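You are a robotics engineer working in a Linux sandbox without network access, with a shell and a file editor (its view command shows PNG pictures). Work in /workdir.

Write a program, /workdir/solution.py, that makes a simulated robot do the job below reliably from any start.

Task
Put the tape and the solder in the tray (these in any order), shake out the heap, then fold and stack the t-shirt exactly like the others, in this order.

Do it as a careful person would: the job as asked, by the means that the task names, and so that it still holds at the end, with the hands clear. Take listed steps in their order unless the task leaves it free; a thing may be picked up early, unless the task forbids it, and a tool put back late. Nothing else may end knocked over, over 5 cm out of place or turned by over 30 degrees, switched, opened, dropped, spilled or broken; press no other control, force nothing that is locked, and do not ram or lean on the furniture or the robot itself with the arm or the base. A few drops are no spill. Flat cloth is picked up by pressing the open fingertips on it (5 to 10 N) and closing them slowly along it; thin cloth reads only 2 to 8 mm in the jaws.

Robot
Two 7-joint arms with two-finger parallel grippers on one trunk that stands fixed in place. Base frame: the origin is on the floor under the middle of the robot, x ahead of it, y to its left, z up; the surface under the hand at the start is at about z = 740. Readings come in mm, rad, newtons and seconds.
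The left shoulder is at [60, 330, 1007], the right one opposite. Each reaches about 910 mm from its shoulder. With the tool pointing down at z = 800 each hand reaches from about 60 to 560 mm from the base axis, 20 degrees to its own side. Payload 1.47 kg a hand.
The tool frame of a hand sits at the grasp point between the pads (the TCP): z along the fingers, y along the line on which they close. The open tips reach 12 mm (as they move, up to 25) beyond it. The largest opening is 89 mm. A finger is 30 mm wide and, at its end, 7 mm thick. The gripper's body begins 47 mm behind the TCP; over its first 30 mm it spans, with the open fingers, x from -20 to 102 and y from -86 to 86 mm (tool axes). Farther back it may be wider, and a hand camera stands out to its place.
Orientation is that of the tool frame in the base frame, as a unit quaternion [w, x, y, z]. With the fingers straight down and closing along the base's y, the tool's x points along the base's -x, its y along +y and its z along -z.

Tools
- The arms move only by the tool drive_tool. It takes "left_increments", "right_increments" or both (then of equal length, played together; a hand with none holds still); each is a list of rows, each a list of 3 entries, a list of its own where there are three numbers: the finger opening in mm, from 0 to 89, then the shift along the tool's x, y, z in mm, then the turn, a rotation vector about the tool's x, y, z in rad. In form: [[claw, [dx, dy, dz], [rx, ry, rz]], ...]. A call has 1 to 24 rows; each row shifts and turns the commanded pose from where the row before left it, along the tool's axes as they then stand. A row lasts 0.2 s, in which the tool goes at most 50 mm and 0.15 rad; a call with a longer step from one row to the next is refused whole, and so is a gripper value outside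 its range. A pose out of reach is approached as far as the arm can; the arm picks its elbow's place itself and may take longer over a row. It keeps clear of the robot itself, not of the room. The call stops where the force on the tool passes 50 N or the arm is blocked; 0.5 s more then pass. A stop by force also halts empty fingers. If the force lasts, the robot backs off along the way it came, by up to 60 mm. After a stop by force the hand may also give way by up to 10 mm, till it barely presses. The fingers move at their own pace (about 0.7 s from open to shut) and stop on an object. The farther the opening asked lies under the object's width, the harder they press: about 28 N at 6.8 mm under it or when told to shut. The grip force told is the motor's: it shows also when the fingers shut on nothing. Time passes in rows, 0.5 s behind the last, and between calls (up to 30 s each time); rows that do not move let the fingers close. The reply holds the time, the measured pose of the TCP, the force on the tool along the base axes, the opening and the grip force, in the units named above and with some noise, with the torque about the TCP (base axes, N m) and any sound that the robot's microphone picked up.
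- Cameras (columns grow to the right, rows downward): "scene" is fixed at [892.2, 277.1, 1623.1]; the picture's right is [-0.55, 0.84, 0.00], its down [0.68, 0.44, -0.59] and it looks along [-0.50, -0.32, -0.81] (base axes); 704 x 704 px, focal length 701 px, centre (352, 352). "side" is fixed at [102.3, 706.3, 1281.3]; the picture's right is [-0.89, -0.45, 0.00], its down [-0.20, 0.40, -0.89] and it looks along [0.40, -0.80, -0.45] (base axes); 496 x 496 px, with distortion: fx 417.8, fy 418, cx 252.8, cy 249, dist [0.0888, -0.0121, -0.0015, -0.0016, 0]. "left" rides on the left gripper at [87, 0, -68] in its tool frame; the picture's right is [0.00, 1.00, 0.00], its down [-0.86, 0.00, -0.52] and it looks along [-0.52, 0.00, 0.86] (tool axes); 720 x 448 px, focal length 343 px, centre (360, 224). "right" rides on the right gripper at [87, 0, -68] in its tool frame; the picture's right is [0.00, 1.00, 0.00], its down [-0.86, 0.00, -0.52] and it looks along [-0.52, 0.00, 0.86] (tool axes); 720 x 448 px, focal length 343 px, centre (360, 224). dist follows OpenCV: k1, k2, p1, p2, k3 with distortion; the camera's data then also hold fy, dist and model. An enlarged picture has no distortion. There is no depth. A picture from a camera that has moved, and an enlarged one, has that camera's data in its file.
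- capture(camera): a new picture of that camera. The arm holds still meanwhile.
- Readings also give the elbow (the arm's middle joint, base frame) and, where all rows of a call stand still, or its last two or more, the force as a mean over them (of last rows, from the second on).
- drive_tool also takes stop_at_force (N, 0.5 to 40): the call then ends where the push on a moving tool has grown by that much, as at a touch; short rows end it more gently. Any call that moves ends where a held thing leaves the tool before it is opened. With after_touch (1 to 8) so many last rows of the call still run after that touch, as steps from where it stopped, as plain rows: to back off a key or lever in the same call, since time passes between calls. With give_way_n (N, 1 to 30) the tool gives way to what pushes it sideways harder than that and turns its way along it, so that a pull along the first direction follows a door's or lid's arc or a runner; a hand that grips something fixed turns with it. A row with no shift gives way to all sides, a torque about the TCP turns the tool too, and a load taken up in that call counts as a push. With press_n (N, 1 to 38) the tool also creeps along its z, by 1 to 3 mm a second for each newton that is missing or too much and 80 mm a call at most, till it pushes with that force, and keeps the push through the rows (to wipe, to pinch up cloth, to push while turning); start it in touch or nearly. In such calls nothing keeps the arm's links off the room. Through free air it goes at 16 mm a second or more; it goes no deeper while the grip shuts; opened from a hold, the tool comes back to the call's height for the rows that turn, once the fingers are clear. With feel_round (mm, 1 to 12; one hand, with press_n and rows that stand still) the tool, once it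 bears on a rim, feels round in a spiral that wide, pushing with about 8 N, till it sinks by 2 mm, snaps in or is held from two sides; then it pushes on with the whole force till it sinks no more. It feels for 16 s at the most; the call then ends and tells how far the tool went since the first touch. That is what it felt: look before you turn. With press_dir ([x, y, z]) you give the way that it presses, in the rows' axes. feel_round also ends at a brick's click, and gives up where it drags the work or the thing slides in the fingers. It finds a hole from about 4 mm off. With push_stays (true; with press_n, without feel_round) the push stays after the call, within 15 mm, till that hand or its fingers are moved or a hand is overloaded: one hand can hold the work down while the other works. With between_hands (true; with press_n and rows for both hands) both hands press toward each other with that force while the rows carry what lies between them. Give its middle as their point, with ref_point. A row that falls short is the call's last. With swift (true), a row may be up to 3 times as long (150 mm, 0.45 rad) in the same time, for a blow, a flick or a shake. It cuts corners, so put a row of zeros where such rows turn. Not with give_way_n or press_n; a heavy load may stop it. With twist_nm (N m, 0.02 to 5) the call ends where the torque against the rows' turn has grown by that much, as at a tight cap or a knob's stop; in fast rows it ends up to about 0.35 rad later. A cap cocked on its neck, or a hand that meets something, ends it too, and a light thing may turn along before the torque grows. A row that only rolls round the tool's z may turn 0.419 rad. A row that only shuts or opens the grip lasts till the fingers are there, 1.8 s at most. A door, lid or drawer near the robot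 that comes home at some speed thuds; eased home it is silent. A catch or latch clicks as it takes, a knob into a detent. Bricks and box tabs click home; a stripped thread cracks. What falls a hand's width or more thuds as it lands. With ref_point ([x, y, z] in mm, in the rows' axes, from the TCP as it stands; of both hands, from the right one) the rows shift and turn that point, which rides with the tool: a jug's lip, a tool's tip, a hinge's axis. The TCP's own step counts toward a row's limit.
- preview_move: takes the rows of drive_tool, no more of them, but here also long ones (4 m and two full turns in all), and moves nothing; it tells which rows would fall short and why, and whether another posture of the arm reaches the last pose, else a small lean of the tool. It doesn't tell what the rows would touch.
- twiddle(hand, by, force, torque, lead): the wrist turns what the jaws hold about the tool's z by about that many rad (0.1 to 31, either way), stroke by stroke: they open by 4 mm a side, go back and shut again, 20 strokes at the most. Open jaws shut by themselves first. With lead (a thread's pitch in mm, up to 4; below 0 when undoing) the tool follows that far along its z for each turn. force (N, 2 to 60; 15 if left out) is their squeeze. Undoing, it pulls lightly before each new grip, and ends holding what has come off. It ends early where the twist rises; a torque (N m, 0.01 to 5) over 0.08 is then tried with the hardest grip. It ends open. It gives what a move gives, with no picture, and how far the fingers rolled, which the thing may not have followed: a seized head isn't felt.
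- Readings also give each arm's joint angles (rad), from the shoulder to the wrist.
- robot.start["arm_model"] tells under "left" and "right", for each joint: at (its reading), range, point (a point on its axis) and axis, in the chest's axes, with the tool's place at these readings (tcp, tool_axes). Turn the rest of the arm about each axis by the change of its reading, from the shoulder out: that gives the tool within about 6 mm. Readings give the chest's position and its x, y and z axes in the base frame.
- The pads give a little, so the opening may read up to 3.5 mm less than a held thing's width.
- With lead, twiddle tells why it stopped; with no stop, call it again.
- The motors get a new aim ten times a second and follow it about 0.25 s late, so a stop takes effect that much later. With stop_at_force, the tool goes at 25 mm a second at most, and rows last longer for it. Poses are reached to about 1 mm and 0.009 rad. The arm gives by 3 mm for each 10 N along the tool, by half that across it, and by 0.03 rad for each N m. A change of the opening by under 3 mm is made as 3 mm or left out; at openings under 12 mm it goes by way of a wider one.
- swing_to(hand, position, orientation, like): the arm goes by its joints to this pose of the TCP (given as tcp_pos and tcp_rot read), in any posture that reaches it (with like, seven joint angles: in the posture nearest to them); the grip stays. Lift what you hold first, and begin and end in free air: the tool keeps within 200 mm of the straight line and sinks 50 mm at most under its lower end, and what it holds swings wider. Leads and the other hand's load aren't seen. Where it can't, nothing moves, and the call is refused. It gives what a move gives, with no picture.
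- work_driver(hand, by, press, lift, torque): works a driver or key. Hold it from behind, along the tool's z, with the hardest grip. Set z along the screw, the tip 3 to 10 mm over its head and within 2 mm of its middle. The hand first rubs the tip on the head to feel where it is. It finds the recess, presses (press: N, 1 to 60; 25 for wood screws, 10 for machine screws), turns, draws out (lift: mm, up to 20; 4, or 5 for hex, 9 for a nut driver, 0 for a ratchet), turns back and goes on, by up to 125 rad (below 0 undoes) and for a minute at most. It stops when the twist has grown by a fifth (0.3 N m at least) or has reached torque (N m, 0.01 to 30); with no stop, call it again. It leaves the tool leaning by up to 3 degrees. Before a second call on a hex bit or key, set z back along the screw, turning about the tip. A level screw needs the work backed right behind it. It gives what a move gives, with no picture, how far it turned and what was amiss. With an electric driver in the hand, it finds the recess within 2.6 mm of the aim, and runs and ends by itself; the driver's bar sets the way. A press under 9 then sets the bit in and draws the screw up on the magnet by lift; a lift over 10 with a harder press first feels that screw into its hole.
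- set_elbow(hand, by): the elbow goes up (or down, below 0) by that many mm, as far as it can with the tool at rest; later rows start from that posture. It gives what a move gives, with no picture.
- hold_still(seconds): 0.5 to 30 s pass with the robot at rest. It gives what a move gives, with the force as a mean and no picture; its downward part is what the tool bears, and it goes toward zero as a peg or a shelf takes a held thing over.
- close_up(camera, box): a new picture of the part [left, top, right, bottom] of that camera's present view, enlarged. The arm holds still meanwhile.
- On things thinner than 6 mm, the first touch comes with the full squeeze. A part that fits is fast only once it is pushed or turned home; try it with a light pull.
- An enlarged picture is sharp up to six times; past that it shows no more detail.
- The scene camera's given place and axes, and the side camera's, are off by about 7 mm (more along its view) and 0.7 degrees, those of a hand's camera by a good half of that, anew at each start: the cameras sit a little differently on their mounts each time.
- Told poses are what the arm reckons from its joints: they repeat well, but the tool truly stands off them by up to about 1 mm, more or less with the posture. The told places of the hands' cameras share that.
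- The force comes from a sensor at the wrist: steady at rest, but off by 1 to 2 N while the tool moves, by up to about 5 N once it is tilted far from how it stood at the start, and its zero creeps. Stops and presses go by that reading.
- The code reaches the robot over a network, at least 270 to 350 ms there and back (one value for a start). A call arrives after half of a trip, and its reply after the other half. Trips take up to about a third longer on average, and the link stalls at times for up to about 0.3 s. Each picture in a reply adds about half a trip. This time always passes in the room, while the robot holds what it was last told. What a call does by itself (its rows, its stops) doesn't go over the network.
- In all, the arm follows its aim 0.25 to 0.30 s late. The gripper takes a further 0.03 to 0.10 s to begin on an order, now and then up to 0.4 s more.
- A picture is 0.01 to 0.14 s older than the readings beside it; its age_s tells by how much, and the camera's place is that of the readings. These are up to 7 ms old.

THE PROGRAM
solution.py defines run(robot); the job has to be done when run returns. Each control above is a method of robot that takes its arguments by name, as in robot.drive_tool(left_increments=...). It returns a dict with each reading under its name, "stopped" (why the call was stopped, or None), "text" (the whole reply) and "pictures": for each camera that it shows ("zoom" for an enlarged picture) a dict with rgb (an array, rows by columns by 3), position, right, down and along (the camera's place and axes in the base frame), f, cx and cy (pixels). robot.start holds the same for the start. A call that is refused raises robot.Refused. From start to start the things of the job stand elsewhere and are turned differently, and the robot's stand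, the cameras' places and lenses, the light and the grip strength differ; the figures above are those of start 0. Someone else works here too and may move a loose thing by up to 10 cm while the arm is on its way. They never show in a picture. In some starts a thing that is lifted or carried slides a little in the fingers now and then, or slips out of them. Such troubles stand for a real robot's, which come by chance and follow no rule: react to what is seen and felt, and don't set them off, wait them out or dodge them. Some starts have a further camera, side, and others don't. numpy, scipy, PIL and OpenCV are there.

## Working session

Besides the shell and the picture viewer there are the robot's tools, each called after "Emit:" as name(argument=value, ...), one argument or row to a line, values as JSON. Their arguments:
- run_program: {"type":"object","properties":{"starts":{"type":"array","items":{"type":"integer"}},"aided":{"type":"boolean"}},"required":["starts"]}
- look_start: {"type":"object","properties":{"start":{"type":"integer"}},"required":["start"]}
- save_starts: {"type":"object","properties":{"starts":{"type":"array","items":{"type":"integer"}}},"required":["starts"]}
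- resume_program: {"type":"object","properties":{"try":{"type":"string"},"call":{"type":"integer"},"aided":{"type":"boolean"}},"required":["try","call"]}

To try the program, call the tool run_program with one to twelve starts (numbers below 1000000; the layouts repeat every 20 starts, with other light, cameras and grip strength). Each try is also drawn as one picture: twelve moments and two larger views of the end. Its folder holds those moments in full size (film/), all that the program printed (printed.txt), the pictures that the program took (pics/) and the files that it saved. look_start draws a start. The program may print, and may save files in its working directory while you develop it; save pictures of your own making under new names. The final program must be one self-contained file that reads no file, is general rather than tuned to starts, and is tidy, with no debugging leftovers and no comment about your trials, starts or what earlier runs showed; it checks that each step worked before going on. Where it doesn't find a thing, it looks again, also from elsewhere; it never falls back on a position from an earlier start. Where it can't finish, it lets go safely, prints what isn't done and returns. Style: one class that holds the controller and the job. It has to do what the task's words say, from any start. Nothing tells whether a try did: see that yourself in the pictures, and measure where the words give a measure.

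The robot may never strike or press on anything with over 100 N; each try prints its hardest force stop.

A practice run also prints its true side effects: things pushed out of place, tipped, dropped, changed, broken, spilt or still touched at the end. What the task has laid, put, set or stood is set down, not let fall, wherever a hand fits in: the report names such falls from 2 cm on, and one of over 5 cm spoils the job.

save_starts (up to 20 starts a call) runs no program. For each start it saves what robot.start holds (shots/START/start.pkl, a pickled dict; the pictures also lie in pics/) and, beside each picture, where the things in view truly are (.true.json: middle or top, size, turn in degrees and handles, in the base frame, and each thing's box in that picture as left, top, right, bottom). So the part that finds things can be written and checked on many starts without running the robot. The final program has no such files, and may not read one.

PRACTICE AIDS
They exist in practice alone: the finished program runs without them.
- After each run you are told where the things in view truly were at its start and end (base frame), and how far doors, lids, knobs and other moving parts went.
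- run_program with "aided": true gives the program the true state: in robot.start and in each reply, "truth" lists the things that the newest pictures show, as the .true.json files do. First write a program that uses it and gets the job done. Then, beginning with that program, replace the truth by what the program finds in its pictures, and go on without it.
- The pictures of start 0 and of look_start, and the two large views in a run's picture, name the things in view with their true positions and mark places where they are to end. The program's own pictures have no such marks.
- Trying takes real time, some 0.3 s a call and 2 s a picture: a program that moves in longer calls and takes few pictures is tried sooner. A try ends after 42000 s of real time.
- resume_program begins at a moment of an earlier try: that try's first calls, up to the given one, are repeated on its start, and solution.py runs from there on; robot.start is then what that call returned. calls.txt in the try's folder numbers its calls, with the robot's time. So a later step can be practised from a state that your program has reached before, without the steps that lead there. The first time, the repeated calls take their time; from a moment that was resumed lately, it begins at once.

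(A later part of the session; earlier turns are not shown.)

```bash
cd /workdir; sed -n 330,700p dev/job.py
```

```text
                inside = np.all(abs(lies) < np.array([70, 65]) - diameter / 2)
                if not inside or (norm(lies - offset) > 14 and patience > 6):
                    break
            else:
                return
            with self.trying(name):
                thing, goal = self.hover(name, thing, along), tray + turned(offset, along)
                if inside:
                    self.drag((thing, along), (goal, along), TABLE + 4 + height, diameter - 20, 5)
                else:
                    self.carry(name, thing, goal, along)
            self.move("right", at(self.pos("right"), 950), opening=min(89, self.width("right") + 10))
        raise Trouble("the tape and the solder are not both in the tray")

    def hover(self, name, thing, along):
        """Come down over the tape or the solder, following it if it has been moved; gives its place."""
        for height in (830, 830, 870, 910):
            self.go({"right": (at(thing - unit(along) * 45, 950), tool(along), 89)},
                    {"right": (at(thing, height), None, None)})
            seen = self.spot_small(self.picture("right"), name)
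            if seen is not None:
                thing, moved = seen, norm(seen - thing)
                if moved < 15:
                    return thing
        raise Trouble("it is no longer there")

    def carry(self, name, thing, goal, along):
        """Pick the tape or the solder up and set it down at its goal, or beside the tray if that place is taken."""
        diameter, height, _ = SMALL[name]
        low = TABLE + tip_length(diameter) + 3
        self.move("right", at(thing, TABLE + height + 28), opening=diameter + 24)
        if not self.move("right", at(thing, low), step=10, stop_at_force=6):
            raise Trouble("the fingers met something")
        self.move("right", opening=14)
        if self.width("right") < 20:
            raise Trouble("the grip is empty")
        beside = goal + (thing - goal) * min(1, 150 / norm(thing - goal))
        self.go(*({"right": (at(place, low + 18), None, None)} for place in (thing, beside)), step=36)
        over = low + TRAY_HEIGHT + 21
        for place in (goal, goal - unit(along) * 130):
            self.go(*({"right": (at(point, over), None, None)} for point in (self.pos("right"), place)), step=36)
            self.move("right", at(place, low), step=10, stop_at_force=3)
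            if self.pos("right")[2] < low + 19:
                break
        self.move("right", opening=diameter + 9)

    def find_tray(self, around):
        """Find the tray with the left hand's camera, which ends up right above it."""
        places = ([750, 290, 1080], [420, 120, 1080], [480, -100, 1080])
        with self.trying("tray"):
            self.go({"left": (at(self.pos("left"), 1060), None, None)}, {"left": ([560, 230, 1060], None, None)})
        self.swing("left", [560, 230, 1060], 0, 25)
        for _ in range(3):
            point = at(np.minimum(around - unit(self.bearing("left", around)) * 60, [880, 295]), 960)
            self.move("left", point, self.easy("left", point, 30), 89)
            centre, along = self.search("left", self.spot_tray, "tray", places)
            around, moved = centre, norm(centre - around)
            if moved < 45:
                break
        self.tray = (centre, along)
        return self.tray

    def slide_tray(self, goal, goal_along):
        """Slide the tray by its right wall, with a new grip halfway, until it is seen at the goal."""
        halfway = TRAY_HALFWAY[0][0]
        for corner in (32, 32, 36, 27, 36, 27, 32, 22, 32):
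            tray, along = self.find_tray(self.tray[0])
            if norm(tray - goal) < 18 and abs(along - goal_along) < 10:
                return
            end, end_along = TRAY_HALFWAY if (tray[0] - halfway) * np.sign(halfway - goal[0]) > 40 else (goal, goal_along)
            tilt = 40 if max(tray[0], end[0]) > 800 else 0

            def hold(middle, angle, lift=0):
                return at(middle + turned([-64, corner + tilt / 6], angle), TABLE + 35 + lift), tool(angle - 90, tilt)

            with self.trying("tray"):
                self.go({"left": hold(tray, along, 70) + (28,)}, {"left": hold(tray, along, 30) + (28,)})
                if not self.move("left", *hold(tray, along), step=10, stop_at_force=6):
                    raise Trouble("the fingers met something")
                self.move("left", opening=0)
                if self.width("left") < 1:
                    raise Trouble("the grip is empty")
                self.move("left", *hold(end, end_along), step=30)
                self.tray = (end, end_along)
            with self.trying("tray"):
                self.go({"left": (None, None, 20)}, {"left": (self.pos("left") - self.axes("left")[:, 2] * 90, None, None)})
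        raise Trouble("the tray could not be moved")

    # ---------------------------------------------------------------- the shape of the shirt

    def shirt_mask(self, pictures):
        """The loose shirt on the plan, and how much of its print shows (mm2)."""
        votes = np.zeros(PLAN.shape[:2])
        letters = np.zeros(PLAN.shape[:2], bool)
        for picture in pictures:
            eye = np.array(picture["position"])
            weight = 1 / (1 + (norm(PLAN - eye[:2]) / (eye[2] - TABLE)) ** 2) ** 3
            cloth, table, tray, white = (self.plan(picture, layer, TABLE + 4)
                                         for layer in ("cloth", "table", "tray", "letters"))
            if self.pile is not None:
                shadow = self.pile_shadow(eye)
                cloth, white, table = cloth * ~shadow, white * ~shadow, table + 0.01 * shadow
            votes += weight * (cloth - table - tray)
            letters |= white > 0.5
        unknown = (abs(votes) < 1e-5) & (PLAN[..., 0] > NEAR_EDGE) & (PLAN[..., 1] < 375)
        gap, nearest = ndimage.distance_transform_edt(unknown, return_indices=True)
        mask = ndimage.binary_opening((votes[tuple(nearest)] > 0) & (gap * CELL < 25), iterations=2)
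        for blob in self.blobs(ndimage.binary_closing(mask, iterations=2), 1):
            blob = ndimage.binary_fill_holes(blob)
            return blob, (letters & ndimage.binary_erosion(blob, iterations=5)).sum() * CELL ** 2
        raise Trouble("the shirt was not found")

    def pile_shadow(self, eye):
        """The part of the plan that the pile covers, seen from a camera."""
        centre, angle, size = self.pile
        corners = centre + turned(np.array([[1, 1], [1, -1], [-1, -1], [-1, 1]]) * (size / 2 + 12), angle)
        return self.hull(np.vstack([corners, eye[:2] + (corners - eye[:2]) * (eye[2] - TABLE) / (eye[2] - TABLE - 45)]))

    @staticmethod
    def placed(points, shape):
        """Where points of the pattern lie for a shape: x, y, heading, and a crease's heading and distance."""
        points = np.asarray(points, float) - [0, 350]
        beyond = np.maximum(points @ unit(shape[3]) - shape[4], 0)
        return turned(points - 2 * beyond[..., None] * unit(shape[3]), shape[2]) + shape[:2]

    @staticmethod
    def on_shirt(points, shape):
        """How far points lie across from the middle and up from the hem of a flat shape."""
        return np.moveaxis(turned(points - shape[:2], -shape[2]) + [0, 350], -1, 0)

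    def layers(self, shape, corner, cell, size):
        """How many plies (0 to 2) of a shape lie over each cell of a raster."""
        half = np.array(list(PATTERN.values()), float)
        ring = np.vstack([half, half[::-1] * [-1, 1], half[:1]])
        beyond = (ring - [0, 350]) @ unit(shape[3]) - shape[4]
        plies = np.zeros(size, np.uint8)
        for side in (beyond, -beyond):
            part = []
            for k in range(len(ring) - 1):
                if side[k] > 0:
                    part.append(ring[k])
                if side[k] * side[k + 1] < 0:
                    part.append(ring[k] + (ring[k + 1] - ring[k]) * side[k] / (side[k] - side[k + 1]))
            if part:
                pixels = np.round((self.placed(part, shape) - corner)[:, ::-1] / cell * 16).astype(np.int32)
                plies += cv2.fillPoly(np.zeros(size, np.uint8), [pixels], 1, shift=4)
        return plies

    def fit_shape(self, mask):
        """The pattern, creased once at the most, that best matches a mask, and how well (0 to 1)."""
        coarse = mask[::3, ::3]
        cell = 3 * CELL
        seen = (PLAN[::3, ::3, 0] > NEAR_EDGE) | coarse

        def rings(image):
            centre = np.array(ndimage.center_of_mass(image))
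            polar = cv2.warpPolar(image.astype(np.float32), (28, 72), tuple(centre[::-1]), 560 / cell,
                                  cv2.INTER_LINEAR + cv2.WARP_FILL_OUTLIERS)
            return centre * cell, polar * np.sqrt(np.arange(28) + 0.5)

        def misfit(shape):
            model = (self.layers(shape, ORIGIN, cell, coarse.shape) > 0) & seen
            return 1 - (model & coarse).sum() / (model | coarse).sum()

        middle, target = rings(coarse)
        guesses = []
        for crease in [(0, 600)] + [(angle, far) for angle in np.arange(0.1, 360, 10) for far in range(10, 330, 28)]:
            centre, polar = rings(self.layers(np.array([0, 0, 0, *crease]), np.full(2, -600), cell, (200, 200)) > 0)
            match = np.fft.irfft((np.fft.rfft(polar, axis=0) * np.fft.rfft(target, axis=0).conj()).sum(1))
            angle = 5 * np.argmax(match)
            place = ORIGIN + middle - turned(centre - 600, angle)
            guesses.append(((polar ** 2).sum() - 2 * match.max(), np.array([*place, angle, *crease])))
        flat = guesses[0][1]
        guesses = [flat] + [shape for _, shape in sorted(guesses, key=lambda guess: guess[0])[:12]]
        fits = [optimize.minimize(misfit, shape, method="Nelder-Mead", options={
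            "initial_simplex": shape + np.vstack([np.zeros(5), np.diag([15, 15, 4, 6, 20])]), "maxfev": 220})
            for shape in guesses]
        best = min(fits[1:], key=lambda fit: fit.fun)
        best = fits[0] if fits[0].fun < best.fun + 0.015 else best
        return best.x, 1 - best.fun

    def tip_near(self, mask, point, outward, radius=70):
        """The corner of a mask near a point that juts out most in a direction."""
        edge = self.outline(mask)
        edge = edge[norm(edge - point) < max(radius, norm(edge - point).min() + 20)]
        return edge[np.argmax(edge @ unit(outward))]

    def tips(self, mask):
        """All the corners that jut out of a mask."""
        edge = self.outline(mask)
        disc = cv2.getStructuringElement(cv2.MORPH_ELLIPSE, (45, 45))
        fill = cv2.filter2D(mask.astype(np.float32), -1, disc / disc.sum(), borderType=cv2.BORDER_CONSTANT)
        fill = fill[tuple(((edge - ORIGIN) / CELL).astype(int).T)]
        return edge[(fill == ndimage.minimum_filter1d(fill, 51, mode="wrap")) & (fill < max(0.42, fill.min() + 0.05))]

    @staticmethod
    def inside(mask, tip, inset):
        """The point that lies some way into the cloth from a corner, and the heading of that way."""
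        cloth = PLAN[mask]
        into = heading(cloth[norm(cloth - tip) < 45].mean(0) - tip)
        return tip + unit(into) * inset, into

    def sleeve_ends(self, mask, shape):
        """The tips of those sleeves of a shape that lie out in the open, with no other cloth over or under them."""
        flat = self.layers(np.array([0, 0, 0, 0, 900]), np.full(2, -420), 14, (60, 60))
        pattern = np.argwhere(flat) * 14 + [-420, -70]
        lying, tips, ends = self.placed(pattern, shape), self.tips(mask), []
        for side in (1, -1):
            cuff = np.array(PATTERN["cuff"]) * [side, 1]
            off = norm(tips - self.placed(cuff, shape))
            tip = tips[np.argmin(off)]
            if off.min() < 95 and np.all(norm(pattern[norm(lying - tip) < 22] - cuff) < 190):
                ends.append(tip)
        return ends

    def survey(self):
        """Raise both empty hands over the table and see how the shirt lies."""
        views = {"left": ([440, 150, 1290], -10, 38), "right": ([440, -210, 1290], 0, 38)}
        with self.trying("looking"):
            self.go({hand: (point, tool(*lean), 0) for hand, (point, *lean) in views.items()}, step=90, swift=True)
        for hand in HANDS:
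            wound = np.any(abs(np.array(self.now[hand + "_joint angles"])[[0, 4, 5, 6]] - [0, 0, 1.3, 0]) > 1)
            if wound or norm(self.pos(hand) - views[hand][0]) > 25:
                self.swing(hand, *views[hand])
        self.call("hold_still", seconds=0.5)
        return self.shirt_mask([self.picture(hand) for hand in HANDS])

    def find_pile(self):
        """Measure the pile from above: its middle, the heading of its collar, its length and width."""
        around = np.array([530, -670]) if self.pile is None else self.pile[0]
        for place in (at(around - [45, 0], 1210), at(around - [120, 0], 1280), [450, -520, 1290], [460, -680, 1270]):
            self.move("right", place, tool(0, 32), 89, step=90, swift=True)
            mask = self.plan(self.picture("right"), "cloth", PILE_TOP - 10) > 0.5
            for blob in self.blobs(ndimage.binary_opening(mask, iterations=3), 3):
                blob = ndimage.binary_fill_holes(blob)
                centre, size, angle = cv2.minAreaRect(self.outline(blob).astype(np.float32))
                if (260 < min(size) < 350 and 340 < max(size) < 440 and blob.sum() * CELL ** 2 > 0.78 * np.prod(size)
                        and centre[1] < -280):
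                    self.pile = (np.array(centre), wrap(angle, 90), np.array([max(size), min(size)]))
                    return self.pile
        raise Trouble("the pile was not found")

    # ---------------------------------------------------------------- handling cloth

    def pinch_lean(self, hand, point, along):
        """Azimuth and tilt that reach a point on the table with the fingers closing most nearly across a heading."""
        bearing = self.bearing(hand, point)
        least = 0 if SIDE[hand] * point[1] > -60 or point[0] > 520 else 30 if SIDE[hand] * point[1] > -200 else 35
        options = [(bearing + turn, tilt) for tilt in range(least, 60, 5) for turn in range(-150, 151, 5)
                   if abs(turn) <= (45 if least else 90 if tilt else 150)
                   and self.stretch(hand, *self.touching(point, bearing + turn, tilt, 40)[:2]) < 634]
        if not options:
            raise Trouble(f"the {hand} hand cannot reach the cloth")
        return min(options, key=lambda lean: abs(wrap(lean[0] - along, 180)) + 0.05 * abs(wrap(lean[0] - along))
                   + lean[1] + 0.02 * abs(lean[0] - bearing))

    @staticmethod
    def touching(point, azimuth, tilt, opening, lift=0.0):
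        """The pose in which the fingertips stand on a point of the table, or some way above it."""
        length, (cosine, sine) = tip_length(opening), unit(tilt)
        back = (length + 0.4 * max(lift - 30, 0)) * sine - 10 * min(1, tilt / 15)
        return at(point - unit(azimuth) * back, TABLE + lift + length * cosine + 15 * sine), tool(azimuth, tilt), opening

    def pinch(self, grips, opening=50, lift=0.0, drift=None, before=(), over=110):
        """Pinch up the cloth at {hand: (point, heading of the fingers' broad side)}.

        A hand with a drift moves that way as it shuts, so that its finger on that side leaves the cloth where it is."""
        leans = {hand: self.pinch_lean(hand, *grip) for hand, grip in grips.items()}

        def leg(width, above):
            return {hand: self.touching(grips[hand][0] + (drift or {}).get(hand, 0) * (opening - width) / 2,
                                        *leans[hand], width, lift + above) for hand in grips}

        approach = [*before, dict(leg(opening, over), step=90)]
        if len(grips) == 2:
            self.go(*approach, swift=True)
            for hand in HANDS:
                if abs(self.now[hand + "_joint angles"][0]) > 1.9:
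                    self.move(hand, self.pos(hand) + at(unit(self.bearing(hand, self.pos(hand))) * -60, 150))
                    self.swing(hand, self.pos(hand), *leans[hand])
            approach = approach[-1:]
        for deeper in (0, 2):
            self.go(*approach, dict(leg(opening, 12), step=40), *(leg(opening * part, -deeper) for part in (1, 0.5, 0)),
                    swift=True)
            grips = {hand: grip for hand, grip in grips.items() if self.width(hand) < THINNEST}
            if not grips:
                return
            approach = [leg(0, 25)] + [leg(opening, 25)] * 3
        self.check_hold(*grips)

    def check_hold(self, *hands):
        for hand in hands:
            if self.width(hand) < THINNEST:
                raise Trouble(f"the {hand} hand holds no cloth")

    @staticmethod
    def in_reach(hand, point):
        """A point on the table, brought straight toward the robot if the hand cannot pinch that far out."""
        ahead = np.sqrt(max(REACH ** 2 - (point[1] - SHOULDER[hand][1]) ** 2, 0))
        return np.array([min(point[0], SHOULDER[hand][0] + ahead), point[1]])

    def let_go(self, *hands, sweep=(0, 0)):
        """Open and rise; a sweep of the opening fingers wipes the pinched ridge flat."""
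        ends = {hand: self.pos(hand) + at(sweep, 4) for hand in hands}
        self.go({hand: (self.pos(hand) + [0, 0, 4], None, 30) for hand in hands},
                {hand: (ends[hand] + [0, 0, 4], None, 30) for hand in hands} | {"step": 20},
                {hand: (ends[hand] + [0, 0, 50] - self.axes(hand)[:, 2] * 50, None, 40) for hand in hands})

    def set_down(self):
        """Bring what is still held down onto the table, and let go there."""
        holding = [hand for hand in HANDS if self.claw[hand] == 0 and THINNEST <= self.width(hand) < 30]
        for hand in HANDS:
            if hand not in holding:
                with self.trying("setting down"):
                    self.move(hand, self.pos(hand) + [0, 0, 30], opening=40)
                    if holding and max(self.pos(other)[2] for other in holding) > 830:
                        self.move(hand, [420, 420 * SIDE[hand], 1150], tool(0, 30), step=90, swift=True)
        if not holding:
            return
        middle = np.mean([self.pos(hand) for hand in holding], 0)
        if middle[2] > 830 or middle[0] < NEAR_EDGE + 60:
            places = [{hand: self.pos(hand) - middle + [x, 20, z] for hand in holding}
                      for x, z in ((430, max(middle[2], 1150)), (560, 950), (680, TABLE + 45))]
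            with self.trying("setting down"):
                self.go(*({hand: (point, self.easy(hand, point), None) for hand, point in place.items()}
                          for place in places), step=60, swift=True)
        with self.trying("setting down"):
            self.let_go(*holding)

    def both(self, left, right, least=0, **extra):
        return dict(left=(left, self.easy("left", left, least), None),
                    right=(right, self.easy("right", right, least), None), **extra)

    @staticmethod
    def shakes(points, count):
        """Legs that jerk the hands down from their points and up again."""
        return [dict({hand: (np.asarray(point) - [0, 0, drop], None, None) for hand, point in points.items()}, step=140)
                for drop in (110, 0) * count]

    def tauten(self, most):
        """Draw the hands apart until the cloth between them is taut; gives their distance."""
        left, right = self.pos("left"), self.pos("right")
        apart = (left - right) / norm(left - right) * most / 2
        self.go({"left": (left + apart, None, None), "right": (right - apart, None, None)}, step=6, stop_at_force=2.5)
        self.check_hold(*HANDS)
        return norm(self.pos("left") - self.pos("right"))

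    def between(self, start, end, count, least=0):
        """Legs that take both hands from one pair of points to another."""
        start, end = np.array(start, float), np.array(end, float)
        return [self.both(*(start + (end - start) * part), least) for part in np.arange(1, count + 1) / count]

    # ---------------------------------------------------------------- shaking out

    def loose_corners(self, mask, sleeves):
        """Corners to hang the shirt by, the best first: free sleeves, then what juts out of a heap or lies nearest."""
        tips, edge, shoulder = self.tips(mask), self.outline(mask), SHOULDER["right"][:2]
        heaped = mask.sum() * CELL ** 2 < 100000
        tips = tips[np.argsort(-norm(tips - PLAN[mask].mean(0)) if heaped else tips[:, 0])]
        corners = []
        for tip in [*sorted(sleeves, key=lambda sleeve: sleeve[0]), *tips]:
            if (norm(tip - shoulder) < 810 and tip[0] > NEAR_EDGE + 5 and tip[1] < 365
                    and all(norm(tip - other) > 60 for other in corners)):
                corners.append(tip)
        edge = edge[edge[:, 0] > NEAR_EDGE + 20]
        return corners + [edge[np.argmin(norm(edge - shoulder))]] * 2

    def shake_loose(self, mask, tip):
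        """Hang the shirt by a corner, take its lowest corner too, shake it and lay it down between them."""
        point, into = self.inside(mask, tip, 20)
        bearing = self.bearing("right", point)
```

```bash
cd /workdir; sed -n 700,1080p dev/job.py
```

```text
        bearing = self.bearing("right", point)
        self.move("left", [420, 400, 1150], tool(0, 30), 60, step=90, swift=True)
        self.pinch({"right": (point, bearing + wrap(into - bearing, 180))}, 60)
        start, top, low = self.pos("right") + [0, 0, 150], np.array([480, 0, 1580]), np.array([480, -440, 940])
        side = np.array([450, 170, 1530])
        rise = [start + (top - start) * part for part in (0, 0.33, 0.66, 1)]
        fall = [side + (low - side) * part for part in (0, 0.33, 0.66, 1)]
        self.go(*({"right": (point, self.easy("right", point), None), "step": 80} for point in rise),
                *self.shakes({"right": top}, 3), swift=True)
        self.check_hold("right")
        self.go(*({"right": (point, self.easy("right", point, 20), None), "step": 55} for point in fall),
                {"left": ([480, 170, 1120], tool(-25, 32), 60), "step": 90}, swift=True)
        mask, _ = self.shirt_mask([self.picture("left")])
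        edge = self.outline(mask)
        tip = edge[np.argmax(edge[:, 1])]
        length = norm(tip - low[:2]) + low[2] - TABLE
        self.pinch({"left": self.inside(mask, tip, 16)}, 44)
        half = np.array([0, np.clip(length - 170, 300, 640) / 2, 0])
        middle = np.array([480, -110, 1230])
        self.go(*self.between([self.pos(hand) for hand in HANDS], [middle + half, middle - half], 2), step=80, swift=True)
        half[1] = self.tauten(260) / 2 - 8
        near, far = np.array([330, -110, 1190]), np.array([760, -110, TABLE + 38])
        self.go(self.both(middle + half, middle - half), *self.shakes({"left": middle + half, "right": middle - half}, 2),
                self.both(near + half, near - half),
                *self.between([near + half, near - half], [far + half, far - half], 3), step=60, swift=True)
        self.let_go(*HANDS)

    def pinch_pair(self, points, opening=40):
        """Pinch two points, the first with the left hand, closing along the line between them."""
        along = heading(points[0] - points[1]) - 90
        self.pinch({hand: (point, along) for hand, point in zip(HANDS, points)}, opening, -1)

    def span(self):
        """Middle, heading and half length of the line from the right hand to the left, and how each is turned to it."""
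        left, right = (self.pos(hand) for hand in HANDS)
        across = 90 + wrap(heading(left - right) - 90)
        twists = {hand: wrap(heading(self.axes(hand)[:, 1]) + 180 - across) for hand in HANDS}
        return (left + right) / 2, across, norm(left - right) / 2, twists

    def pair(self, middle, across, radius, twists, **extra):
        """A leg that has the hands on both sides of a middle, turned along with the line between them."""
        points = {hand: np.asarray(middle) + at(unit(across) * radius * SIDE[hand], 0) for hand in HANDS}
        return dict({hand: (point, self.easy(hand, point, 0, across - 90 + twists[hand]), None)
                     for hand, point in points.items()}, **extra)

    def hoist(self, top, goal, reach):
        """Legs that lift what both hands hold to a top, turning the line between them to a heading."""
        start, across, radius, twists = self.span()
        return [self.pair(start + (top - start) * part, goal + (across - goal) * rest,
                          reach + (radius - 8 - reach) * rest ** 2, twists)
                for part, rest in ((0.1, 1), (0.3, 0.75), (0.5, 0.5), (0.75, 0.25), (1, 0))]

    def change_hands(self, radius):
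        """Set the two corners down one behind the other, and take each with the other hand."""
        _, across, _, twists = self.span()
        near = 1 if across > 90 else -1
        goal = 90 + 90 * near
        end, top = np.array([545, 0, TABLE + 34]), np.array([-55, 190 * near, 480])
        self.go(*self.hoist(end + top, goal - 20 * near, 175),
                *(self.pair(end + top * [part, part, part ** 2], goal - 20 * near * part ** 2,
                            radius + (175 - radius) * part, twists) for part in (0.66, 0.33, 0)), step=70, swift=True)
        self.check_hold(*HANDS)
        points = [self.pos(hand)[:2] + self.axes(hand)[:2, 2] * 20 + [0, 8 * near] for hand in HANDS[::-1]]
        self.let_go(*HANDS)
        self.go({hand: (self.pos(hand) + [0, 170 * SIDE[hand], 20], None, None) for hand in HANDS},
                {hand: (at(point + [0, 170 * SIDE[hand]], 880), tool(0, 10), None) for hand, point in zip(HANDS, points)},
                step=100, swift=True)
        self.pinch_pair(points, 50)

    def take_sleeves(self, points):
        """Take both sleeves, the first with the left hand; where the arms would cross, by a change of hands."""
        if points[0][1] - points[1][1] > -60 and all(
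                norm(point - SHOULDER[hand][:2]) < REACH for hand, point in zip(HANDS, points)):
            self.pinch_pair(points, 44)
        else:
            self.pinch_pair(points[::-1], 44)
            self.change_hands(225)

    def shake(self, top, reach):
        """Lift the shirt by two corners and draw it taut; gives legs that shake it, and a maker of further legs."""
        twists = self.span()[3]
        self.go(*self.hoist(top, 90, reach), step=80, swift=True)
        radius = self.tauten(240) / 2 - 5

        def leg(x, z, step):
            return self.pair([x, MIDLINE, z], 90, radius, twists, step=step)

        return radius, leg, [leg(*top[::2], 50), *self.shakes({hand: top + [0, radius * SIDE[hand], 0] for hand in HANDS}, 2)]

    def lay_out(self):
        """Shake the shirt by its cuffs and lay it toward the robot; gives the corners of its hem."""
        _, leg, shakes = self.shake(np.array([520, MIDLINE, 1440]), 260)
        self.go(*shakes, leg(670, 1420, 52), leg(820, 1380, 54), leg(825, 1330, 55), leg(800, 1260, 80),
                leg(650, 1130, 70), leg(480, 950, 85), leg(400, TABLE + 36, 60), swift=True)
        self.check_hold(*HANDS)
        self.let_go(*HANDS)
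        return self.hem_grips(self.survey()[0])

    def hem_grips(self, mask):
        hem = np.percentile(PLAN[mask][:, 0], 97)
        tips = [self.tip_near(mask, [hem, MIDLINE + 240 * side], 45 * side, 120) for side in (1, -1)]
        if np.any(abs(tips[0] - tips[1] - [0, 470]) > [130, 80]):
            raise Trouble("the corners of the hem do not lie free")
        return [self.in_reach(hand, self.inside(mask, tip, 24)[0]) for hand, tip in zip(HANDS, tips)]

    def drape(self):
        """Shake the shirt by its hem, let it hang before the table and draw it up over the edge like a tablecloth."""
        radius, leg, shakes = self.shake(np.array([340, MIDLINE, 1470]), 195)
        way = ((240, 1290), (420, 1220), (590, 1060), (730, 880))
        ends = [np.array([HEM - 26, MIDLINE + SIDE[hand] * radius]) for hand in HANDS]
        leans = [self.pinch_lean(hand, end, 0) for hand, end in zip(HANDS, ends)]
        self.go(*shakes, leg(240, 1470, 25), *(leg(x, z, 45) for x, z in way),
                *({hand: self.touching(end, *lean, 0, lift) for hand, end, lean in zip(HANDS, ends, leans)}
                  for lift in (25, 6)), step=40, swift=True)
        self.check_hold(*HANDS)
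        self.let_go(*HANDS)

    def flat_shape(self, mask):
        """The shape of the shirt if it lies flat and straight, hem away, with at most its sleeves' ends turned in."""
        if mask.sum() * CELL ** 2 < 295000:
            return None
        shape = np.array([HEM - 350, MIDLINE, 90, 0, 900])
        for _ in range(2):
            across, up = self.on_shirt(self.outline(mask), shape)
            sides = [(abs(up - 190) < 150) & (across * side > 0) for side in (1, -1)]
            hem = (abs(across) < 120) & (up < 150)
            if min(part.sum() for part in sides + [hem]) < 60:
                return None
            slope, offset = np.mean([np.polyfit(up[part], across[part], 1) for part in sides], 0)
            middle = 350 + np.median(up[hem])
            shape = np.array([*self.placed([offset + slope * middle, middle], shape), shape[2] - np.degrees(slope), 0, 900])
        across, up = self.on_shirt(PLAN, shape)
        model = self.layers(shape, ORIGIN, CELL, mask.shape) > 0
        sleeves = model & (abs(across) > PATTERN["armpit"][0]) & (up > 350)
        wrong = (model != mask) & (PLAN[..., 0] > NEAR_EDGE) & ~sleeves
        smooth = ndimage.distance_transform_edt(wrong).max() * CELL < 21
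        in_place = abs(shape[2] - 90) < 6 and np.all(abs(self.placed([0, 0], shape) - [HEM - 8, MIDLINE]) < 32)
        return shape if smooth and in_place and min(across[mask].max(), -across[mask].min()) > 260 else None

    def face_down(self, shape, letters):
        """Whether the part of a shape that is not turned over by its crease shows the shirt's back."""
        print_turned_over = np.array([0, 140]) @ unit(shape[3]) > shape[4]
        return (letters > 1500) == print_turned_over

    def shake_out(self):
        """Shake the shirt out until it lies ready for folding, face down; gives its mask and its shape."""
        troubled, misses = False, 0
        for _ in range(24):
            mask, letters = self.survey()
            shape = self.flat_shape(mask)
            if shape is not None and letters < 1500:
                return mask, shape
            shape, match = self.fit_shape(mask) if shape is None else (shape, 1)
            sleeves = self.sleeve_ends(mask, shape) if match > 0.75 else []
            try:
                if match > 0.86 and len(sleeves) == 2 and norm(sleeves[0] - sleeves[1]) > 560 and not troubled:
                    order = 1 if self.face_down(shape, letters) else -1
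                    self.take_sleeves([self.inside(mask, tip, 20)[0] for tip in sleeves[::order]])
                    self.pinch_pair(self.lay_out(), 44)
                    self.drape()
                    misses = 0
                else:
                    misses += 1
                    self.shake_loose(mask, self.loose_corners(mask, sleeves)[misses % 2 if misses > 2 else 0])
                troubled = False
            except Trouble as trouble:
                print(f"shaking out: {trouble}")
                troubled = True
                self.set_down()
        raise Trouble("the shirt would not lie flat")

    # ---------------------------------------------------------------- folding

    def turn_over(self, starts, ends, leans, lift=8, most=300):
        """Carry what the hands hold from its starts to its ends, just so high that the cloth below hangs slack."""
        legs = []
        for part, rise in ((0.5, 0.46), (0.66, 0.34), (1, 0)):
            legs.append({})
            for hand, end in ends.items():
                start, (goal, axes, _) = at(starts[hand], TABLE + 30), self.touching(end, *leans[hand], 0, lift)
                turn = Rotation.from_matrix(self.axes(hand).T @ axes).as_rotvec() * part ** 2
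                legs[-1][hand] = (start + (goal - start) * part + [0, 0, min(most, rise * norm(goal - start))],
                                  self.axes(hand) @ Rotation.from_rotvec(turn).as_matrix(), None)
        self.go(*legs, step=40)
        self.check_hold(*ends)

    def fold_side(self, mask, shape, side):
        """Fold a side of the flat shirt in, with its sleeve, by the corner of the hem and the sleeve's end."""
        far, near = HANDS[::side]
        out, up = unit(shape[2]) * side, unit(shape[2] + 90)
        sleeve = self.tip_near(mask, self.placed([320 * side, 520], shape), heading(out + 0.4 * up), 90)
        corner = self.tip_near(mask, self.placed([PATTERN["hem"][0] * side, 0], shape), heading(out - up))
        grips = {far: corner - out * 12 + up * 20, near: self.inside(mask, sleeve, 18)[0]}
        ends = {hand: grips[hand] + out * (2 * (SIDE_CREASE[side] - (grips[hand] - shape[:2]) @ out) + slack)
                for hand, slack in ((far, 0), (near, 58))}
        nearer = self.in_reach(far, ends[far]) - ends[far]
        grips[far], ends[far] = grips[far] + nearer, ends[far] + nearer
        self.pinch({near: (grips[near], heading(out))}, 40,
                   before=[{near: ([400, -40 * side, 950], tool(80 * side, 5), None), "step": 90}], over=70)
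        way = [{near: (at(grips[near] + (ends[near] - grips[near]) * part, TABLE + z), tool(heading(out), 40), None)}
               for part, z in ((0.17, 85), (0.34, 100), (0.5, 85))]
        self.pinch({far: (grips[far], shape[2] - 90)}, 40, -1.5, {far: -out}, way)
        self.call("set_elbow", hand=far, by=100)
        self.turn_over(grips, ends, {far: self.pinch_lean(far, ends[far], shape[2] - 90), near: (heading(out), 22)},
                       most=105)
        self.let_go(far, sweep=-out * 10)
        aside = np.array([640, 260 * side, 1000])
        self.move(far, aside, self.easy(far, aside), step=90, swift=True)
        self.let_go(near)

    def fold_hem(self, mask, shape, slant):
        """Fold the lower part of the narrowed shirt up onto its shoulders, about a line that has the hem's slant."""
        up, grips, drift, ends = unit(shape[2] + 90), {}, {}, {}
        for hand in HANDS:
            out = unit(shape[2]) * SIDE[hand]
            tip = self.tip_near(mask, self.placed([SIDE[hand] * FOLDED[1] / 2, 0], shape), heading(out - up))
            grips[hand], drift[hand] = self.in_reach(hand, tip - out * 14 + up * 18), -out
            across, above = self.on_shirt(grips[hand], shape)
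            ends[hand] = grips[hand] - out * 18 + up * 2 * (HEM_CREASE + slant * across - above)
        self.pinch({hand: (grips[hand], shape[2] - 90) for hand in HANDS}, 44, 1, drift)
        self.turn_over({hand: self.pos(hand) for hand in HANDS}, ends, {hand: (shape[2] - 90, 10) for hand in HANDS}, 30)
        self.let_go(*HANDS)

    def side_edge(self, mask, shape, side):
        """How far from the shirt's middle its edge runs on one side: at the least, typically and at the most."""
        across, up = self.on_shirt(self.outline(mask), shape)
        return np.percentile(side * across[(side * across > 60) & (up > 60) & (up < 570)], [5, 50, 98])

    def fold(self, mask, shape):
        """Fold the flat shirt to the size of those on the pile; gives its mask."""
        across, up = self.on_shirt(self.outline(mask), shape)
        hem = (abs(across) < 200) & (up < 100)
        slant = np.polyfit(across[hem], up[hem], 1)[0]
        for side in (1, -1):
            self.fold_side(mask, shape, side)
            mask, _ = self.survey()
            least, _, most = self.side_edge(mask, shape, side) - FOLDED[1] / 2
            if least < -45 or most > 26:
                raise Trouble("a side did not fold straight")
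        self.fold_hem(mask, shape, slant)
        mask, _ = self.survey()
        if mask.sum() * CELL ** 2 > 1.1 * np.prod(FOLDED):
            raise Trouble("the hem did not fold over")
        return mask

    # ---------------------------------------------------------------- stacking

    def push_pile(self, goal, goal_angle):
        """Push the pile by its side, with both fingertips, until it is seen at the goal."""
        for attempt in range(7):
            centre, angle, size = self.find_pile()
            way = goal - centre
            if norm(way) < 18 + attempt:
                return
            slant = wrap(heading(way) - angle, 90)
            inward = heading(way) - slant
            depth = FOLDED[int(abs(wrap(inward - angle, 180)) > 45)] / 2
            end = goal - way / norm(way) * (80 if norm(way) > 150 else 0)
            turn = np.clip(goal_angle - angle, -norm(way) / 18, norm(way) / 18)
            # On the wall's side the hand leans over the pile; elsewhere its tips reach in under the top shirt.
            if abs(inward - 90) < 45:
                lean = tool(0, -18) @ Rotation.from_euler("x", -6, degrees=True).as_matrix()
                low, contact, clear = 28, 5, 11 + 2 * attempt
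            else:
                lean = tool(180, -10)
                low, contact, clear = 23, 13, 41

            def behind(middle, turn, gap, lift):
                point = middle - turned([depth + contact + gap, depth * np.tan(np.radians(slant))], inward + turn)
                axes = Rotation.from_euler("z", inward + turn, degrees=True).as_matrix() @ lean
                return {"right": (at(point, TABLE + low + lift), axes, 76)}

            with self.trying("pile"):
                self.go(behind(centre, 0, -120, 240), behind(centre, 0, clear, 100), behind(centre, 0, clear, 55))
                if not self.go(behind(centre, 0, clear, 25), step=8, stop_at_force=4):
                    raise Trouble("the fingers met something")
                self.go(behind(centre, 0, clear, 0), behind(centre, 0, 0, 0), behind(end, turn, 0, 0),
                        behind(end, turn, 20, 0), dict(behind(end, turn, 20, 130), step=48), step=22)
                self.pile = (end, angle + turn, size)
        raise Trouble("the pile could not be brought to its place")

    def stack(self, mask):
        """Hang the folded shirt by its fold and lay it onto the pile, the collar first."""
        cloth, points = PLAN[mask], []
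        for hand in HANDS:
            tip = self.tip_near(mask, cloth.mean(0) + [170, 140 * SIDE[hand]], 45 * SIDE[hand], 120)
            y = SIDE[hand] * (np.max(SIDE[hand] * cloth[cloth[:, 0] > tip[0] - 35, 1]) - 24)
            points.append(np.array([cloth[abs(cloth[:, 1] - y) < 3, 0].max() - 17, y]))
        across = heading(points[0] - points[1])
        self.pinch({hand: (point, across + 180) for hand, point in zip(HANDS, points)},
                   60, 4, {hand: unit(across + 90) for hand in HANDS})
        start, across, radius, twists = self.span()
        centre, angle, _ = self.pile
        end = centre - unit(angle) * (FOLDED[0] / 2 - 43)
        legs = [self.pair(start + [-40, 0, 150], across, radius, twists),
                self.pair(at(start[:2] - [20, 0], PILE_TOP + 420), across, radius + 2, twists)]
        # The shirt lands turned over, so a slant of its fold is mirrored.
        landing = angle + 90 - 0.65 * (across - 90)
        for out, height, step in ((335, 410, 36), (335, 360, 12), (280, 315, 20), (185, 222, 25), (85, 125, 25), (0, 45, 25)):
            legs.append(self.pair(at(end + unit(angle) * out, PILE_TOP + height), landing, radius + 2, twists, step=step))
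        self.go(*legs)
        self.check_hold(*HANDS)
        self.let_go(*HANDS)

    def flaws(self):
        """Look at the shirt on the pile; names the ways in which it does not lie like the others."""
        centre, angle, _ = self.pile
        self.go({"left": ([440, 150, 1150], tool(-10, 30), None)},
                {"right": (at(centre - [45, 0], 1210), tool(0, 32), 89)}, step=90, swift=True)
        picture = self.picture("right")
        cloth, letters = (self.plan(picture, layer, PILE_TOP + 16) > 0.5 for layer in ("cloth", "letters"))
        mask = ndimage.binary_fill_holes(self.blobs(ndimage.binary_opening(cloth, iterations=3), 1)[0])
        letters = turned(PLAN[letters & ndimage.binary_erosion(mask, iterations=12)] - centre, -angle)
        if len(letters) < 300:
            return ["its front does not show"]
        edge = turned(self.outline(mask) - centre, -angle)
        low, high = edge.min(0), edge.max(0)
        sides = [np.median(side * edge[(abs(edge[:, 0]) < 140) & (side * edge[:, 1] > 0), 1]) for side in (1, -1)]
        along, across = (np.percentile(letters, 2, 0) + np.percentile(letters, 98, 0)) / 2
        checks = {"it is not the size of the others": np.all(abs(high - low - FOLDED) < 21),
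                  "its edges are not over theirs": np.all(abs(np.array([high, -low]) - np.divide(FOLDED, 2)) < 21),
                  "something sticks out": max(high[1] - sides[0], -low[1] - sides[1]) < 14,
                  "its collar is out of place": -35 < along < 25 and abs(across - (sides[0] - sides[1]) / 2) < 20}
        return [flaw for flaw, absent in checks.items() if not absent]

    def clear_pile(self):
        """Lift the shirt off the pile, or away from its side, and put it down on the free part of the table."""
        centre, angle, _ = self.pile
        grip, lift = (centre - unit(angle) * 110, angle), PILE_TOP - TABLE + 4
        with self.trying("on the table"):
            mask, _ = self.survey()
            if mask.sum() * CELL ** 2 > 20000:
                grip, lift = self.inside(mask, self.loose_corners(mask, [])[0], 20), 0
        self.move("left", [420, 420, 1150], tool(0, 30), step=90, swift=True)
        self.pinch({"right": grip}, 70, lift)
        self.go(*({"right": (point, self.easy("right", point), None)}
                  for point in (at(self.pos("right"), 1050), at(self.pos("right"), 1330), np.array([480, -60, 1480]))))
        self.check_hold("right")
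        self.set_down()

    # ---------------------------------------------------------------- the job

    def do_shirt(self):
        """Shake out, fold and stack the shirt, starting over until it lies neatly on the pile."""
        fetched = False
        for _ in range(6):
            with self.trying("shirt"):
                if fetched:
                    self.clear_pile()
                    self.push_pile(*self.pile_home)
                    fetched = False
                mask = self.fold(*self.shake_out())
                fetched = True
                self.push_pile(np.array([475, self.outline(mask)[:, 1].min() - 195]), 8)
                self.stack(self.survey()[0])
                flaws = self.flaws()
                if not flaws:
                    return
                raise Trouble(", ".join(flaws))
            self.set_down()
        raise Trouble("the shirt is not neatly folded and stacked")

    def run(self):
        with self.trying("Not done"):
            self.calibrate("left", [480, 300, 1080], 0)
            self.calibrate("right", [450, -200, 1100], 20)
            self.stow()
            self.pile_home = self.find_pile()[:2]
            self.tray_home = self.find_tray(self.tray[0])
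            self.slide_tray(*TRAY_PARKED)
            self.do_shirt()
        if self.pile_home:
            with self.trying("Not done"):
                self.push_pile(*self.pile_home)
        if self.tray_home:
            with self.trying("Not done"):
                self.slide_tray(*self.tray_home)


def run(robot):
    Job(robot).run()
```

```bash
cd /workdir; ls -t dev | head -30; ls; cat dev/neat.py; cat dev/sol_full.py; cat dev/devjob.py
```

```text
__pycache__
job.py
sol_full.py
devjob.py
job_v9.py
neat.pkl
neat.py
job_v8.py
overall2.py
job_v7.py
job_v6.py
sol_stow.py
job_v5.py
stages.py
overall.py
data.pkl
mock.py
policy.py
job_v4.py
evalfit.py
dataset.py
brief.sh
allmasks.pkl
ready.py
job_v3.py
sees.py
job_v2.py
over.py
arms.py
last.sh
dev
pics
runs
shots
solution.py
start0
view
"""neat.py batch...: geometry of every fold (flat, sides, hem) and the outcome on the pile"""
import sys,re; sys.path.insert(0,'/workdir/dev')
from dataset import *
from over import pile_of
def fine(p,layer,c,a,z):
    u,v=np.meshgrid(np.arange(-220,220.),np.arange(-250,250.)); P=c+turned(np.stack([v,u],-1),a)
    ray=np.dstack([P,np.full(P.shape[:2],z)])-np.array(p['position']); d=ray@np.array(p['along'])
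    mx=p['f']*(ray@np.array(p['right']))/d+p['cx']-.5; my=p['f']*(ray@np.array(p['down']))/d+p['cy']-.5
    return cv2.remap(p[layer].astype(np.float32),mx.astype(np.float32),my.astype(np.float32),cv2.INTER_LINEAR)>.5
def print_of(j,p,c,a,z):
    m=ndimage.binary_fill_holes(fine(p,'cloth',c,a,z)); m=j.blobs(m,1)[0]
    W=np.argwhere(fine(p,'letters',c,a,z)&ndimage.binary_erosion(m,iterations=25))-[250,220]
    if len(W)<300: return m,np.zeros(2),0
    best=max(np.arange(-12,12,.2),key=lambda t:(np.bincount(np.round(turned(W,-t)[:,0]+300).astype(int))**2.).sum())
    return m,(W.max(0)+W.min(0))/2,best
def analyse(d):
    L=open(d+'/log.txt').read(); fs=sorted(glob.glob(d+'/pics/*_left.png')); out=[]
    j=Job(Fake()); n=[float(x) for x in re.findall(r"-?\d+\.?\d*",[l for l in L.split("\n") if l.startswith("   pile [")][0])[:5]]; j.pile=(np.array(n[:2]),n[2],np.array(n[3:5]))
    S=[]
    for f in fs:
        k=int(os.path.basename(f)[:3]); g=f'{d}/pics/{k+1:03d}_right.png'
        if k and os.path.exists(g):
            a,b=load(f),load(g)
            if a['position'][2]>1200 and b['position'][2]>1200 and abs(b['position'][1]+210)<30:
                try: S.append((k,j.shirt_mask([j.sorted_colours(a,'left'),j.sorted_colours(b,'right')])[0]))
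                except Trouble: pass
    near=[(int(os.path.basename(f)[:3]),f) for f in sorted(glob.glob(d+'/pics/*_right.png')) if abs((q:=load(f))['position'][2]-1313)<8 and -470<q['position'][1]<-260]
    for i,(k,m) in enumerate(S[:-3]):
        sh=j.flat_shape(m); ar=[x[1].sum()*4 for x in S[i:i+4]]
        if sh is None or not(150000<ar[2]<195000 and ar[3]<118000): continue
        r={'run':d[5:],'head':sh[2]}
        def line(m,lo,hi,w):
            a,u=j.on_shirt(j.outline(m),sh); s=(abs(a)<w)&(u>lo)&(u<hi); p=np.polyfit(a[s],u[s],1); return np.degrees(p[0]),p[1]
        def edges(m,ups):
            a,u=j.on_shirt(PLAN[m],sh); return np.array([[a[abs(u-x)<8].max(),a[abs(u-x)<8].min()] if (abs(u-x)<8).any() else [0,0] for x in ups])
        r['hem']=line(m,-100,100,200)[0]; r['fold'],r['at']=line(S[i+3][1],200,420,110)
        r['strip']=edges(S[i+2][1],(40,170,300,430,560)); r['pack']=edges(S[i+3][1],(375,460,560))
        pr=[f for n,f in near if i+4<len(S) and S[i+3][0]<n<S[i+4][0]][-1:]+[f for n,f in near if i+4<len(S) and n>S[i+4][0]][:1]
        if len(pr)==2:
            p0,p1=(j.sorted_colours(load(f),'right') for f in pr); got=pile_of(j,p0)
            if got is not None:
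                c,a,sz=got; _,w0,t0=print_of(j,p0,c,a,779); m1,w1,t1=print_of(j,p1,c,a,795)
                Q=np.argwhere(m1)-[250,220]; rows=[Q[Q[:,0]==x][:,1] for x in range(-165,130,5)]; rows=[q for q in rows if len(q)]
                le,ri=np.array([q.max() for q in rows]),np.array([-q.min() for q in rows])
                r.update(tilt=t1-t0,prt=w1-w0,far=Q[:,0].max(),near=-Q[:,0].min(),left=(np.median(le),Q[:,1].max()),right=(np.median(ri),-Q[:,1].min()),rect=sorted(cv2.minAreaRect(Q.astype(np.float32))[1]),pics=pr)
        out.append(r)
    return out
def I(v): return str(np.round(np.asarray(v,float)).astype(int).tolist()).replace(' ','')
if __name__=='__main__':
    F='dev/neat.pkl'; D=pickle.load(open(F,'rb')) if os.path.exists(F) else {}
    for d in sorted(sum((glob.glob('runs/'+b+'*') for b in sys.argv[1:]),[])):
        if d not in D:
            try: D[d]=analyse(d)
            except Exception as e: print(d,'failed',repr(e)); continue
        for r in D[d]:
            print(r['run'],'head %.1f hem %.1f fold %.1f@%.0f'%(r['head'],r['hem'],r['fold'],r['at']),'mid',I(r['strip'].mean(1)),'w',I(r['strip']@[1,-1]),'pack',I(r['pack'].mean(1)),I(r['pack']@[1,-1]),end=' ')
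            print('=> tilt %.1f'%r['tilt'],'print',I(r['prt']),'far',r['far'],'near',r['near'],'L',I(r['left']),'R',I(r['right']),'rect',I(r['rect'])) if 'tilt' in r else print()
    pickle.dump(D,open(F,'wb'))
import sys; sys.path.insert(0,'/workdir/dev')
from devjob import *
def run(robot):
    j=Dev(robot); j.cap=1000; log('start',time.strftime('%H:%M:%S'))
    try: j.run()
    except Capped: log('## capped')
    j.call('capture',camera='scene'); log('end',time.strftime('%H:%M:%S'))
import sys,time,pickle,builtins,os
sys.path.insert(0,'/workdir/dev')
import job
from job import *
import show
def log(*a):
    with open('log.txt','a') as f: builtins.print(*a,file=f)
def say(*a): builtins.print(*a); log('##',*a)
job.print=say
def I(v): return np.round(np.asarray(v,float)).astype(int).tolist()
class Dev(Job):
    def __init__(s,robot,load=None):
        super().__init__(robot); s.t0=s.t=time.time(); s.n=0; s.k=0; s.truth=robot.start.get('truth')
        if load:
            s.__dict__.update(pickle.load(open(f'/workdir/runs/{load}/state.pkl','rb'))); s.save()
            for h in HANDS: s.claw[h]=0 if s.width(h)<12 else s.width(h)
    def save(s): pickle.dump({k:getattr(s,k) for k in ('pile','pile_home','tray','tray_home','wood','mount')},open('state.pkl','wb'))
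    def call(s,control,**a):
        r=super().call(control,**a); t=time.time(); s.n+=1; s.truth=r.get('truth') or s.truth
        who=[f.function for f in __import__('inspect').stack()[1:7] if f.function not in('drive','go','move','call','<genexpr>','<listcomp>','drag')][:2]
        if 'left_tcp_pos' in r:
            hands=[h for h in HANDS if h+'_increments' in a or a.get('hand')==h] or HANDS
            extra=[l[:230] for l in r['text'].split('\n') if not l.startswith(('clock','left_','right_','chest','stopped')) and 'allow a turn' not in l]
            log(s.n,'/'.join(who[::-1]),len(a.get(hands[0]+'_increments',[])),'r%.0f(+%.0f) c%.1f'%(t-s.t0,t-s.t,r['clock']),(r['stopped'] or '')[:80],' | '.join('%s%s w%.1f F%s q%s'%(h[0],I(s.pos(h)),s.width(h),I(r[h+'_wrist_force']),np.round(r[h+'_joint angles'],1).tolist()) for h in hands).replace(', ',','),extra or '')
        else:
            log(s.n,control,a,'+%.0f'%(t-s.t))
            for x in r.get('truth') or []:
                if x['name']=='red t-shirt' and x['neck']!=getattr(s,'neck',0): s.neck=x['neck']; log('    ',{k:(I(v) if isinstance(v,list) else v) for k,v in x.items() if k in('own_corners','neck','lies_open','top_z')})
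        s.t=t; return r
    def thing(s,name): return [t for t in s.truth or [] if t['name']==name and 'centre' in t]
    def shirt_mask(s,pics):
        m,L=super().shirt_mask(pics); s.mask=m; s.im=show.rgbplan(s,pics); s.k+=1; s.shape=None; s.pts=[]; s.draw(); log('   mask',s.k,'area',m.sum()*4,'letters',L); return m,L
    def draw(s):
        if hasattr(s,'im'): cv2.imwrite('see%02d.png'%s.k,show.draw(s,s.im,s.mask,s.shape,s.pts))
    def fit_shape(s,m):
        sh,q=super().fit_shape(m); s.shape=sh; s.draw(); log('   fit',I(sh),round(q,3)); return sh,q
    def pinch(s,grips,*a,**k):
        if hasattr(s,'im'): s.pts+=[g[0] for g in grips.values()]; s.draw()
        log('   pinch',{h:(I(g[0]),I(g[1]),I(s.pinch_lean(h,*g))) for h,g in grips.items()},a[:1]); return super().pinch(grips,*a,**k)
    def tauten(s,*a,**k):
        g=super().tauten(*a,**k); log('   taut',g); return g
    def find_pile(s,*a):
        p=super().find_pile(*a); log('   pile',I(p[0]),round(p[1],1),I(p[2]),[(I(t['centre']),t.get('turn')) for t in s.truth or [] if 'folded' in t['name'] and 'centre' in t]); return p
    def calibrate(s,h,*a):
        super().calibrate(h,*a); log('   mount',h,np.round(s.mount[h],1).tolist())
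    def spot_tray(s,p):
        r=super().spot_tray(p)
        if r is not None: log('   tray',I(r[0]),I(r[1]),[(I(t['centre']),t.get('turn')) for t in s.truth or [] if 'tray' in t['name'] and 'centre' in t])
        return r
    def spot_small(s,p,n):
        r=super().spot_small(p,n); log('   small',n,None if r is None else I(r),[I(t['centre']) for t in s.truth or [] if n in t['name'] and 'centre' in t]); return r
    def side_edge(s,*a):
        e=super().side_edge(*a); log('   edge',a[2],I(e)); return e
    def flat_shape(s,m):
        r=super().flat_shape(m)
        if r is not None: s.shape=r; s.draw(); log('   flat',np.round(r,1).tolist())
        return r
    def flaws(s):
        f=super().flaws(); log('## stacked',f); return f
    cap=1e9
    def survey(s):
        if s.now['clock']>s.cap: raise Capped
        s.save(); return super().survey()
class Capped(Exception): pass
```

```bash
cd /workdir; ls runs | tail -30; python dev/neat.py 041 040 039 038 2>&1 | tail -40
```

```text
040_start17
040_start19
040_start2
040_start5
040_start7
040_start9
041_start20
041_start21
041_start22
041_start23
041_start27
041_start28
041_start30
041_start32
041_start33
041_start34
041_start36
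041_start39
042_start1
042_start22
042_start24
042_start25
042_start26
042_start29
042_start30
042_start31
042_start35
042_start36
042_start37
042_start4
runs/038_start1 failed IndexError('list index out of range')
runs/038_start10 failed IndexError('list index out of range')
runs/038_start13 failed IndexError('list index out of range')
runs/038_start19 failed IndexError('list index out of range')
runs/038_start4 failed IndexError('list index out of range')
runs/038_start5 failed IndexError('list index out of range')
runs/038_start6 failed IndexError('list index out of range')
runs/038_start9 failed IndexError('list index out of range')
runs/039_start19 failed IndexError('list index out of range')
041_start20 head 90.4 hem 0.2 fold 2.8@344 mid [1,-1,-1,0,6] w [216,242,256,256,278] pack [-5,2,3] [264,272,284] => tilt -1.2 print [16,-2] far 184 near 188 L [137,143] R [132,138] rect [278,369]
041_start21 head 90.8 hem 2.2 fold 8.9@347 mid [2,4,5,5,10] w [236,254,264,264,254] pack [12,13,11] [276,274,260] => tilt 3.4 print [5,-8] far 179 near 197 L [135,147] R [141,147] rect [287,375]
041_start23 head 88.5 hem 2.6 fold 7.0@345 mid [3,3,3,0,0] w [236,256,262,262,266] pack [4,3,0] [268,266,266] => tilt -4.6 print [7,-6] far 174 near 181 L [136,149] R [137,143] rect [286,353]
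041_start28 head 91.6 hem -0.6 fold -0.4@345 mid [2,-2,-5,-14,-22] w [222,252,266,272,286] pack [-10,-17,-24] [280,278,286] => tilt -4.2 print [20,-10] far 186 near 181 L [146,153] R [151,164] rect [314,366]
runs/041_start30 failed IndexError('list index out of range')
041_start32 head 89.5 hem 1.4 fold 6.1@359 mid [-1,1,1,1,6] w [222,244,254,254,274] pack [-4,-7,9] [266,286,280] => tilt 2.6 print [1,-2] far 168 near 186 L [135,143] R [135,146] rect [283,354]
041_start33 head 93.0 hem -2.2 fold -2.6@343 mid [5,2,0,4,13] w [222,258,272,265,239] pack [-4,2,15] [285,273,243] => tilt -2.4 print [18,0] far 181 near 184 L [137,141] R [143,147] rect [287,365]
041_start36 head 93.4 hem -2.2 fold -3.4@339 mid [6,7,2,1,1] w [230,257,269,259,247] pack [-6,-7,2] [275,274,257] => tilt 5.0 print [32,8] far 193 near 176 L [143,149] R [139,143] rect [292,369]
041_start39 head 92.2 hem 0.1 fold 4.5@335 mid [0,1,0,2,5] w [210,239,255,248,249] pack [-2,2,-5] [265,250,265] => tilt 6.0 print [36,8] far 193 near 177 L [140,147] R [135,145] rect [288,370]
```

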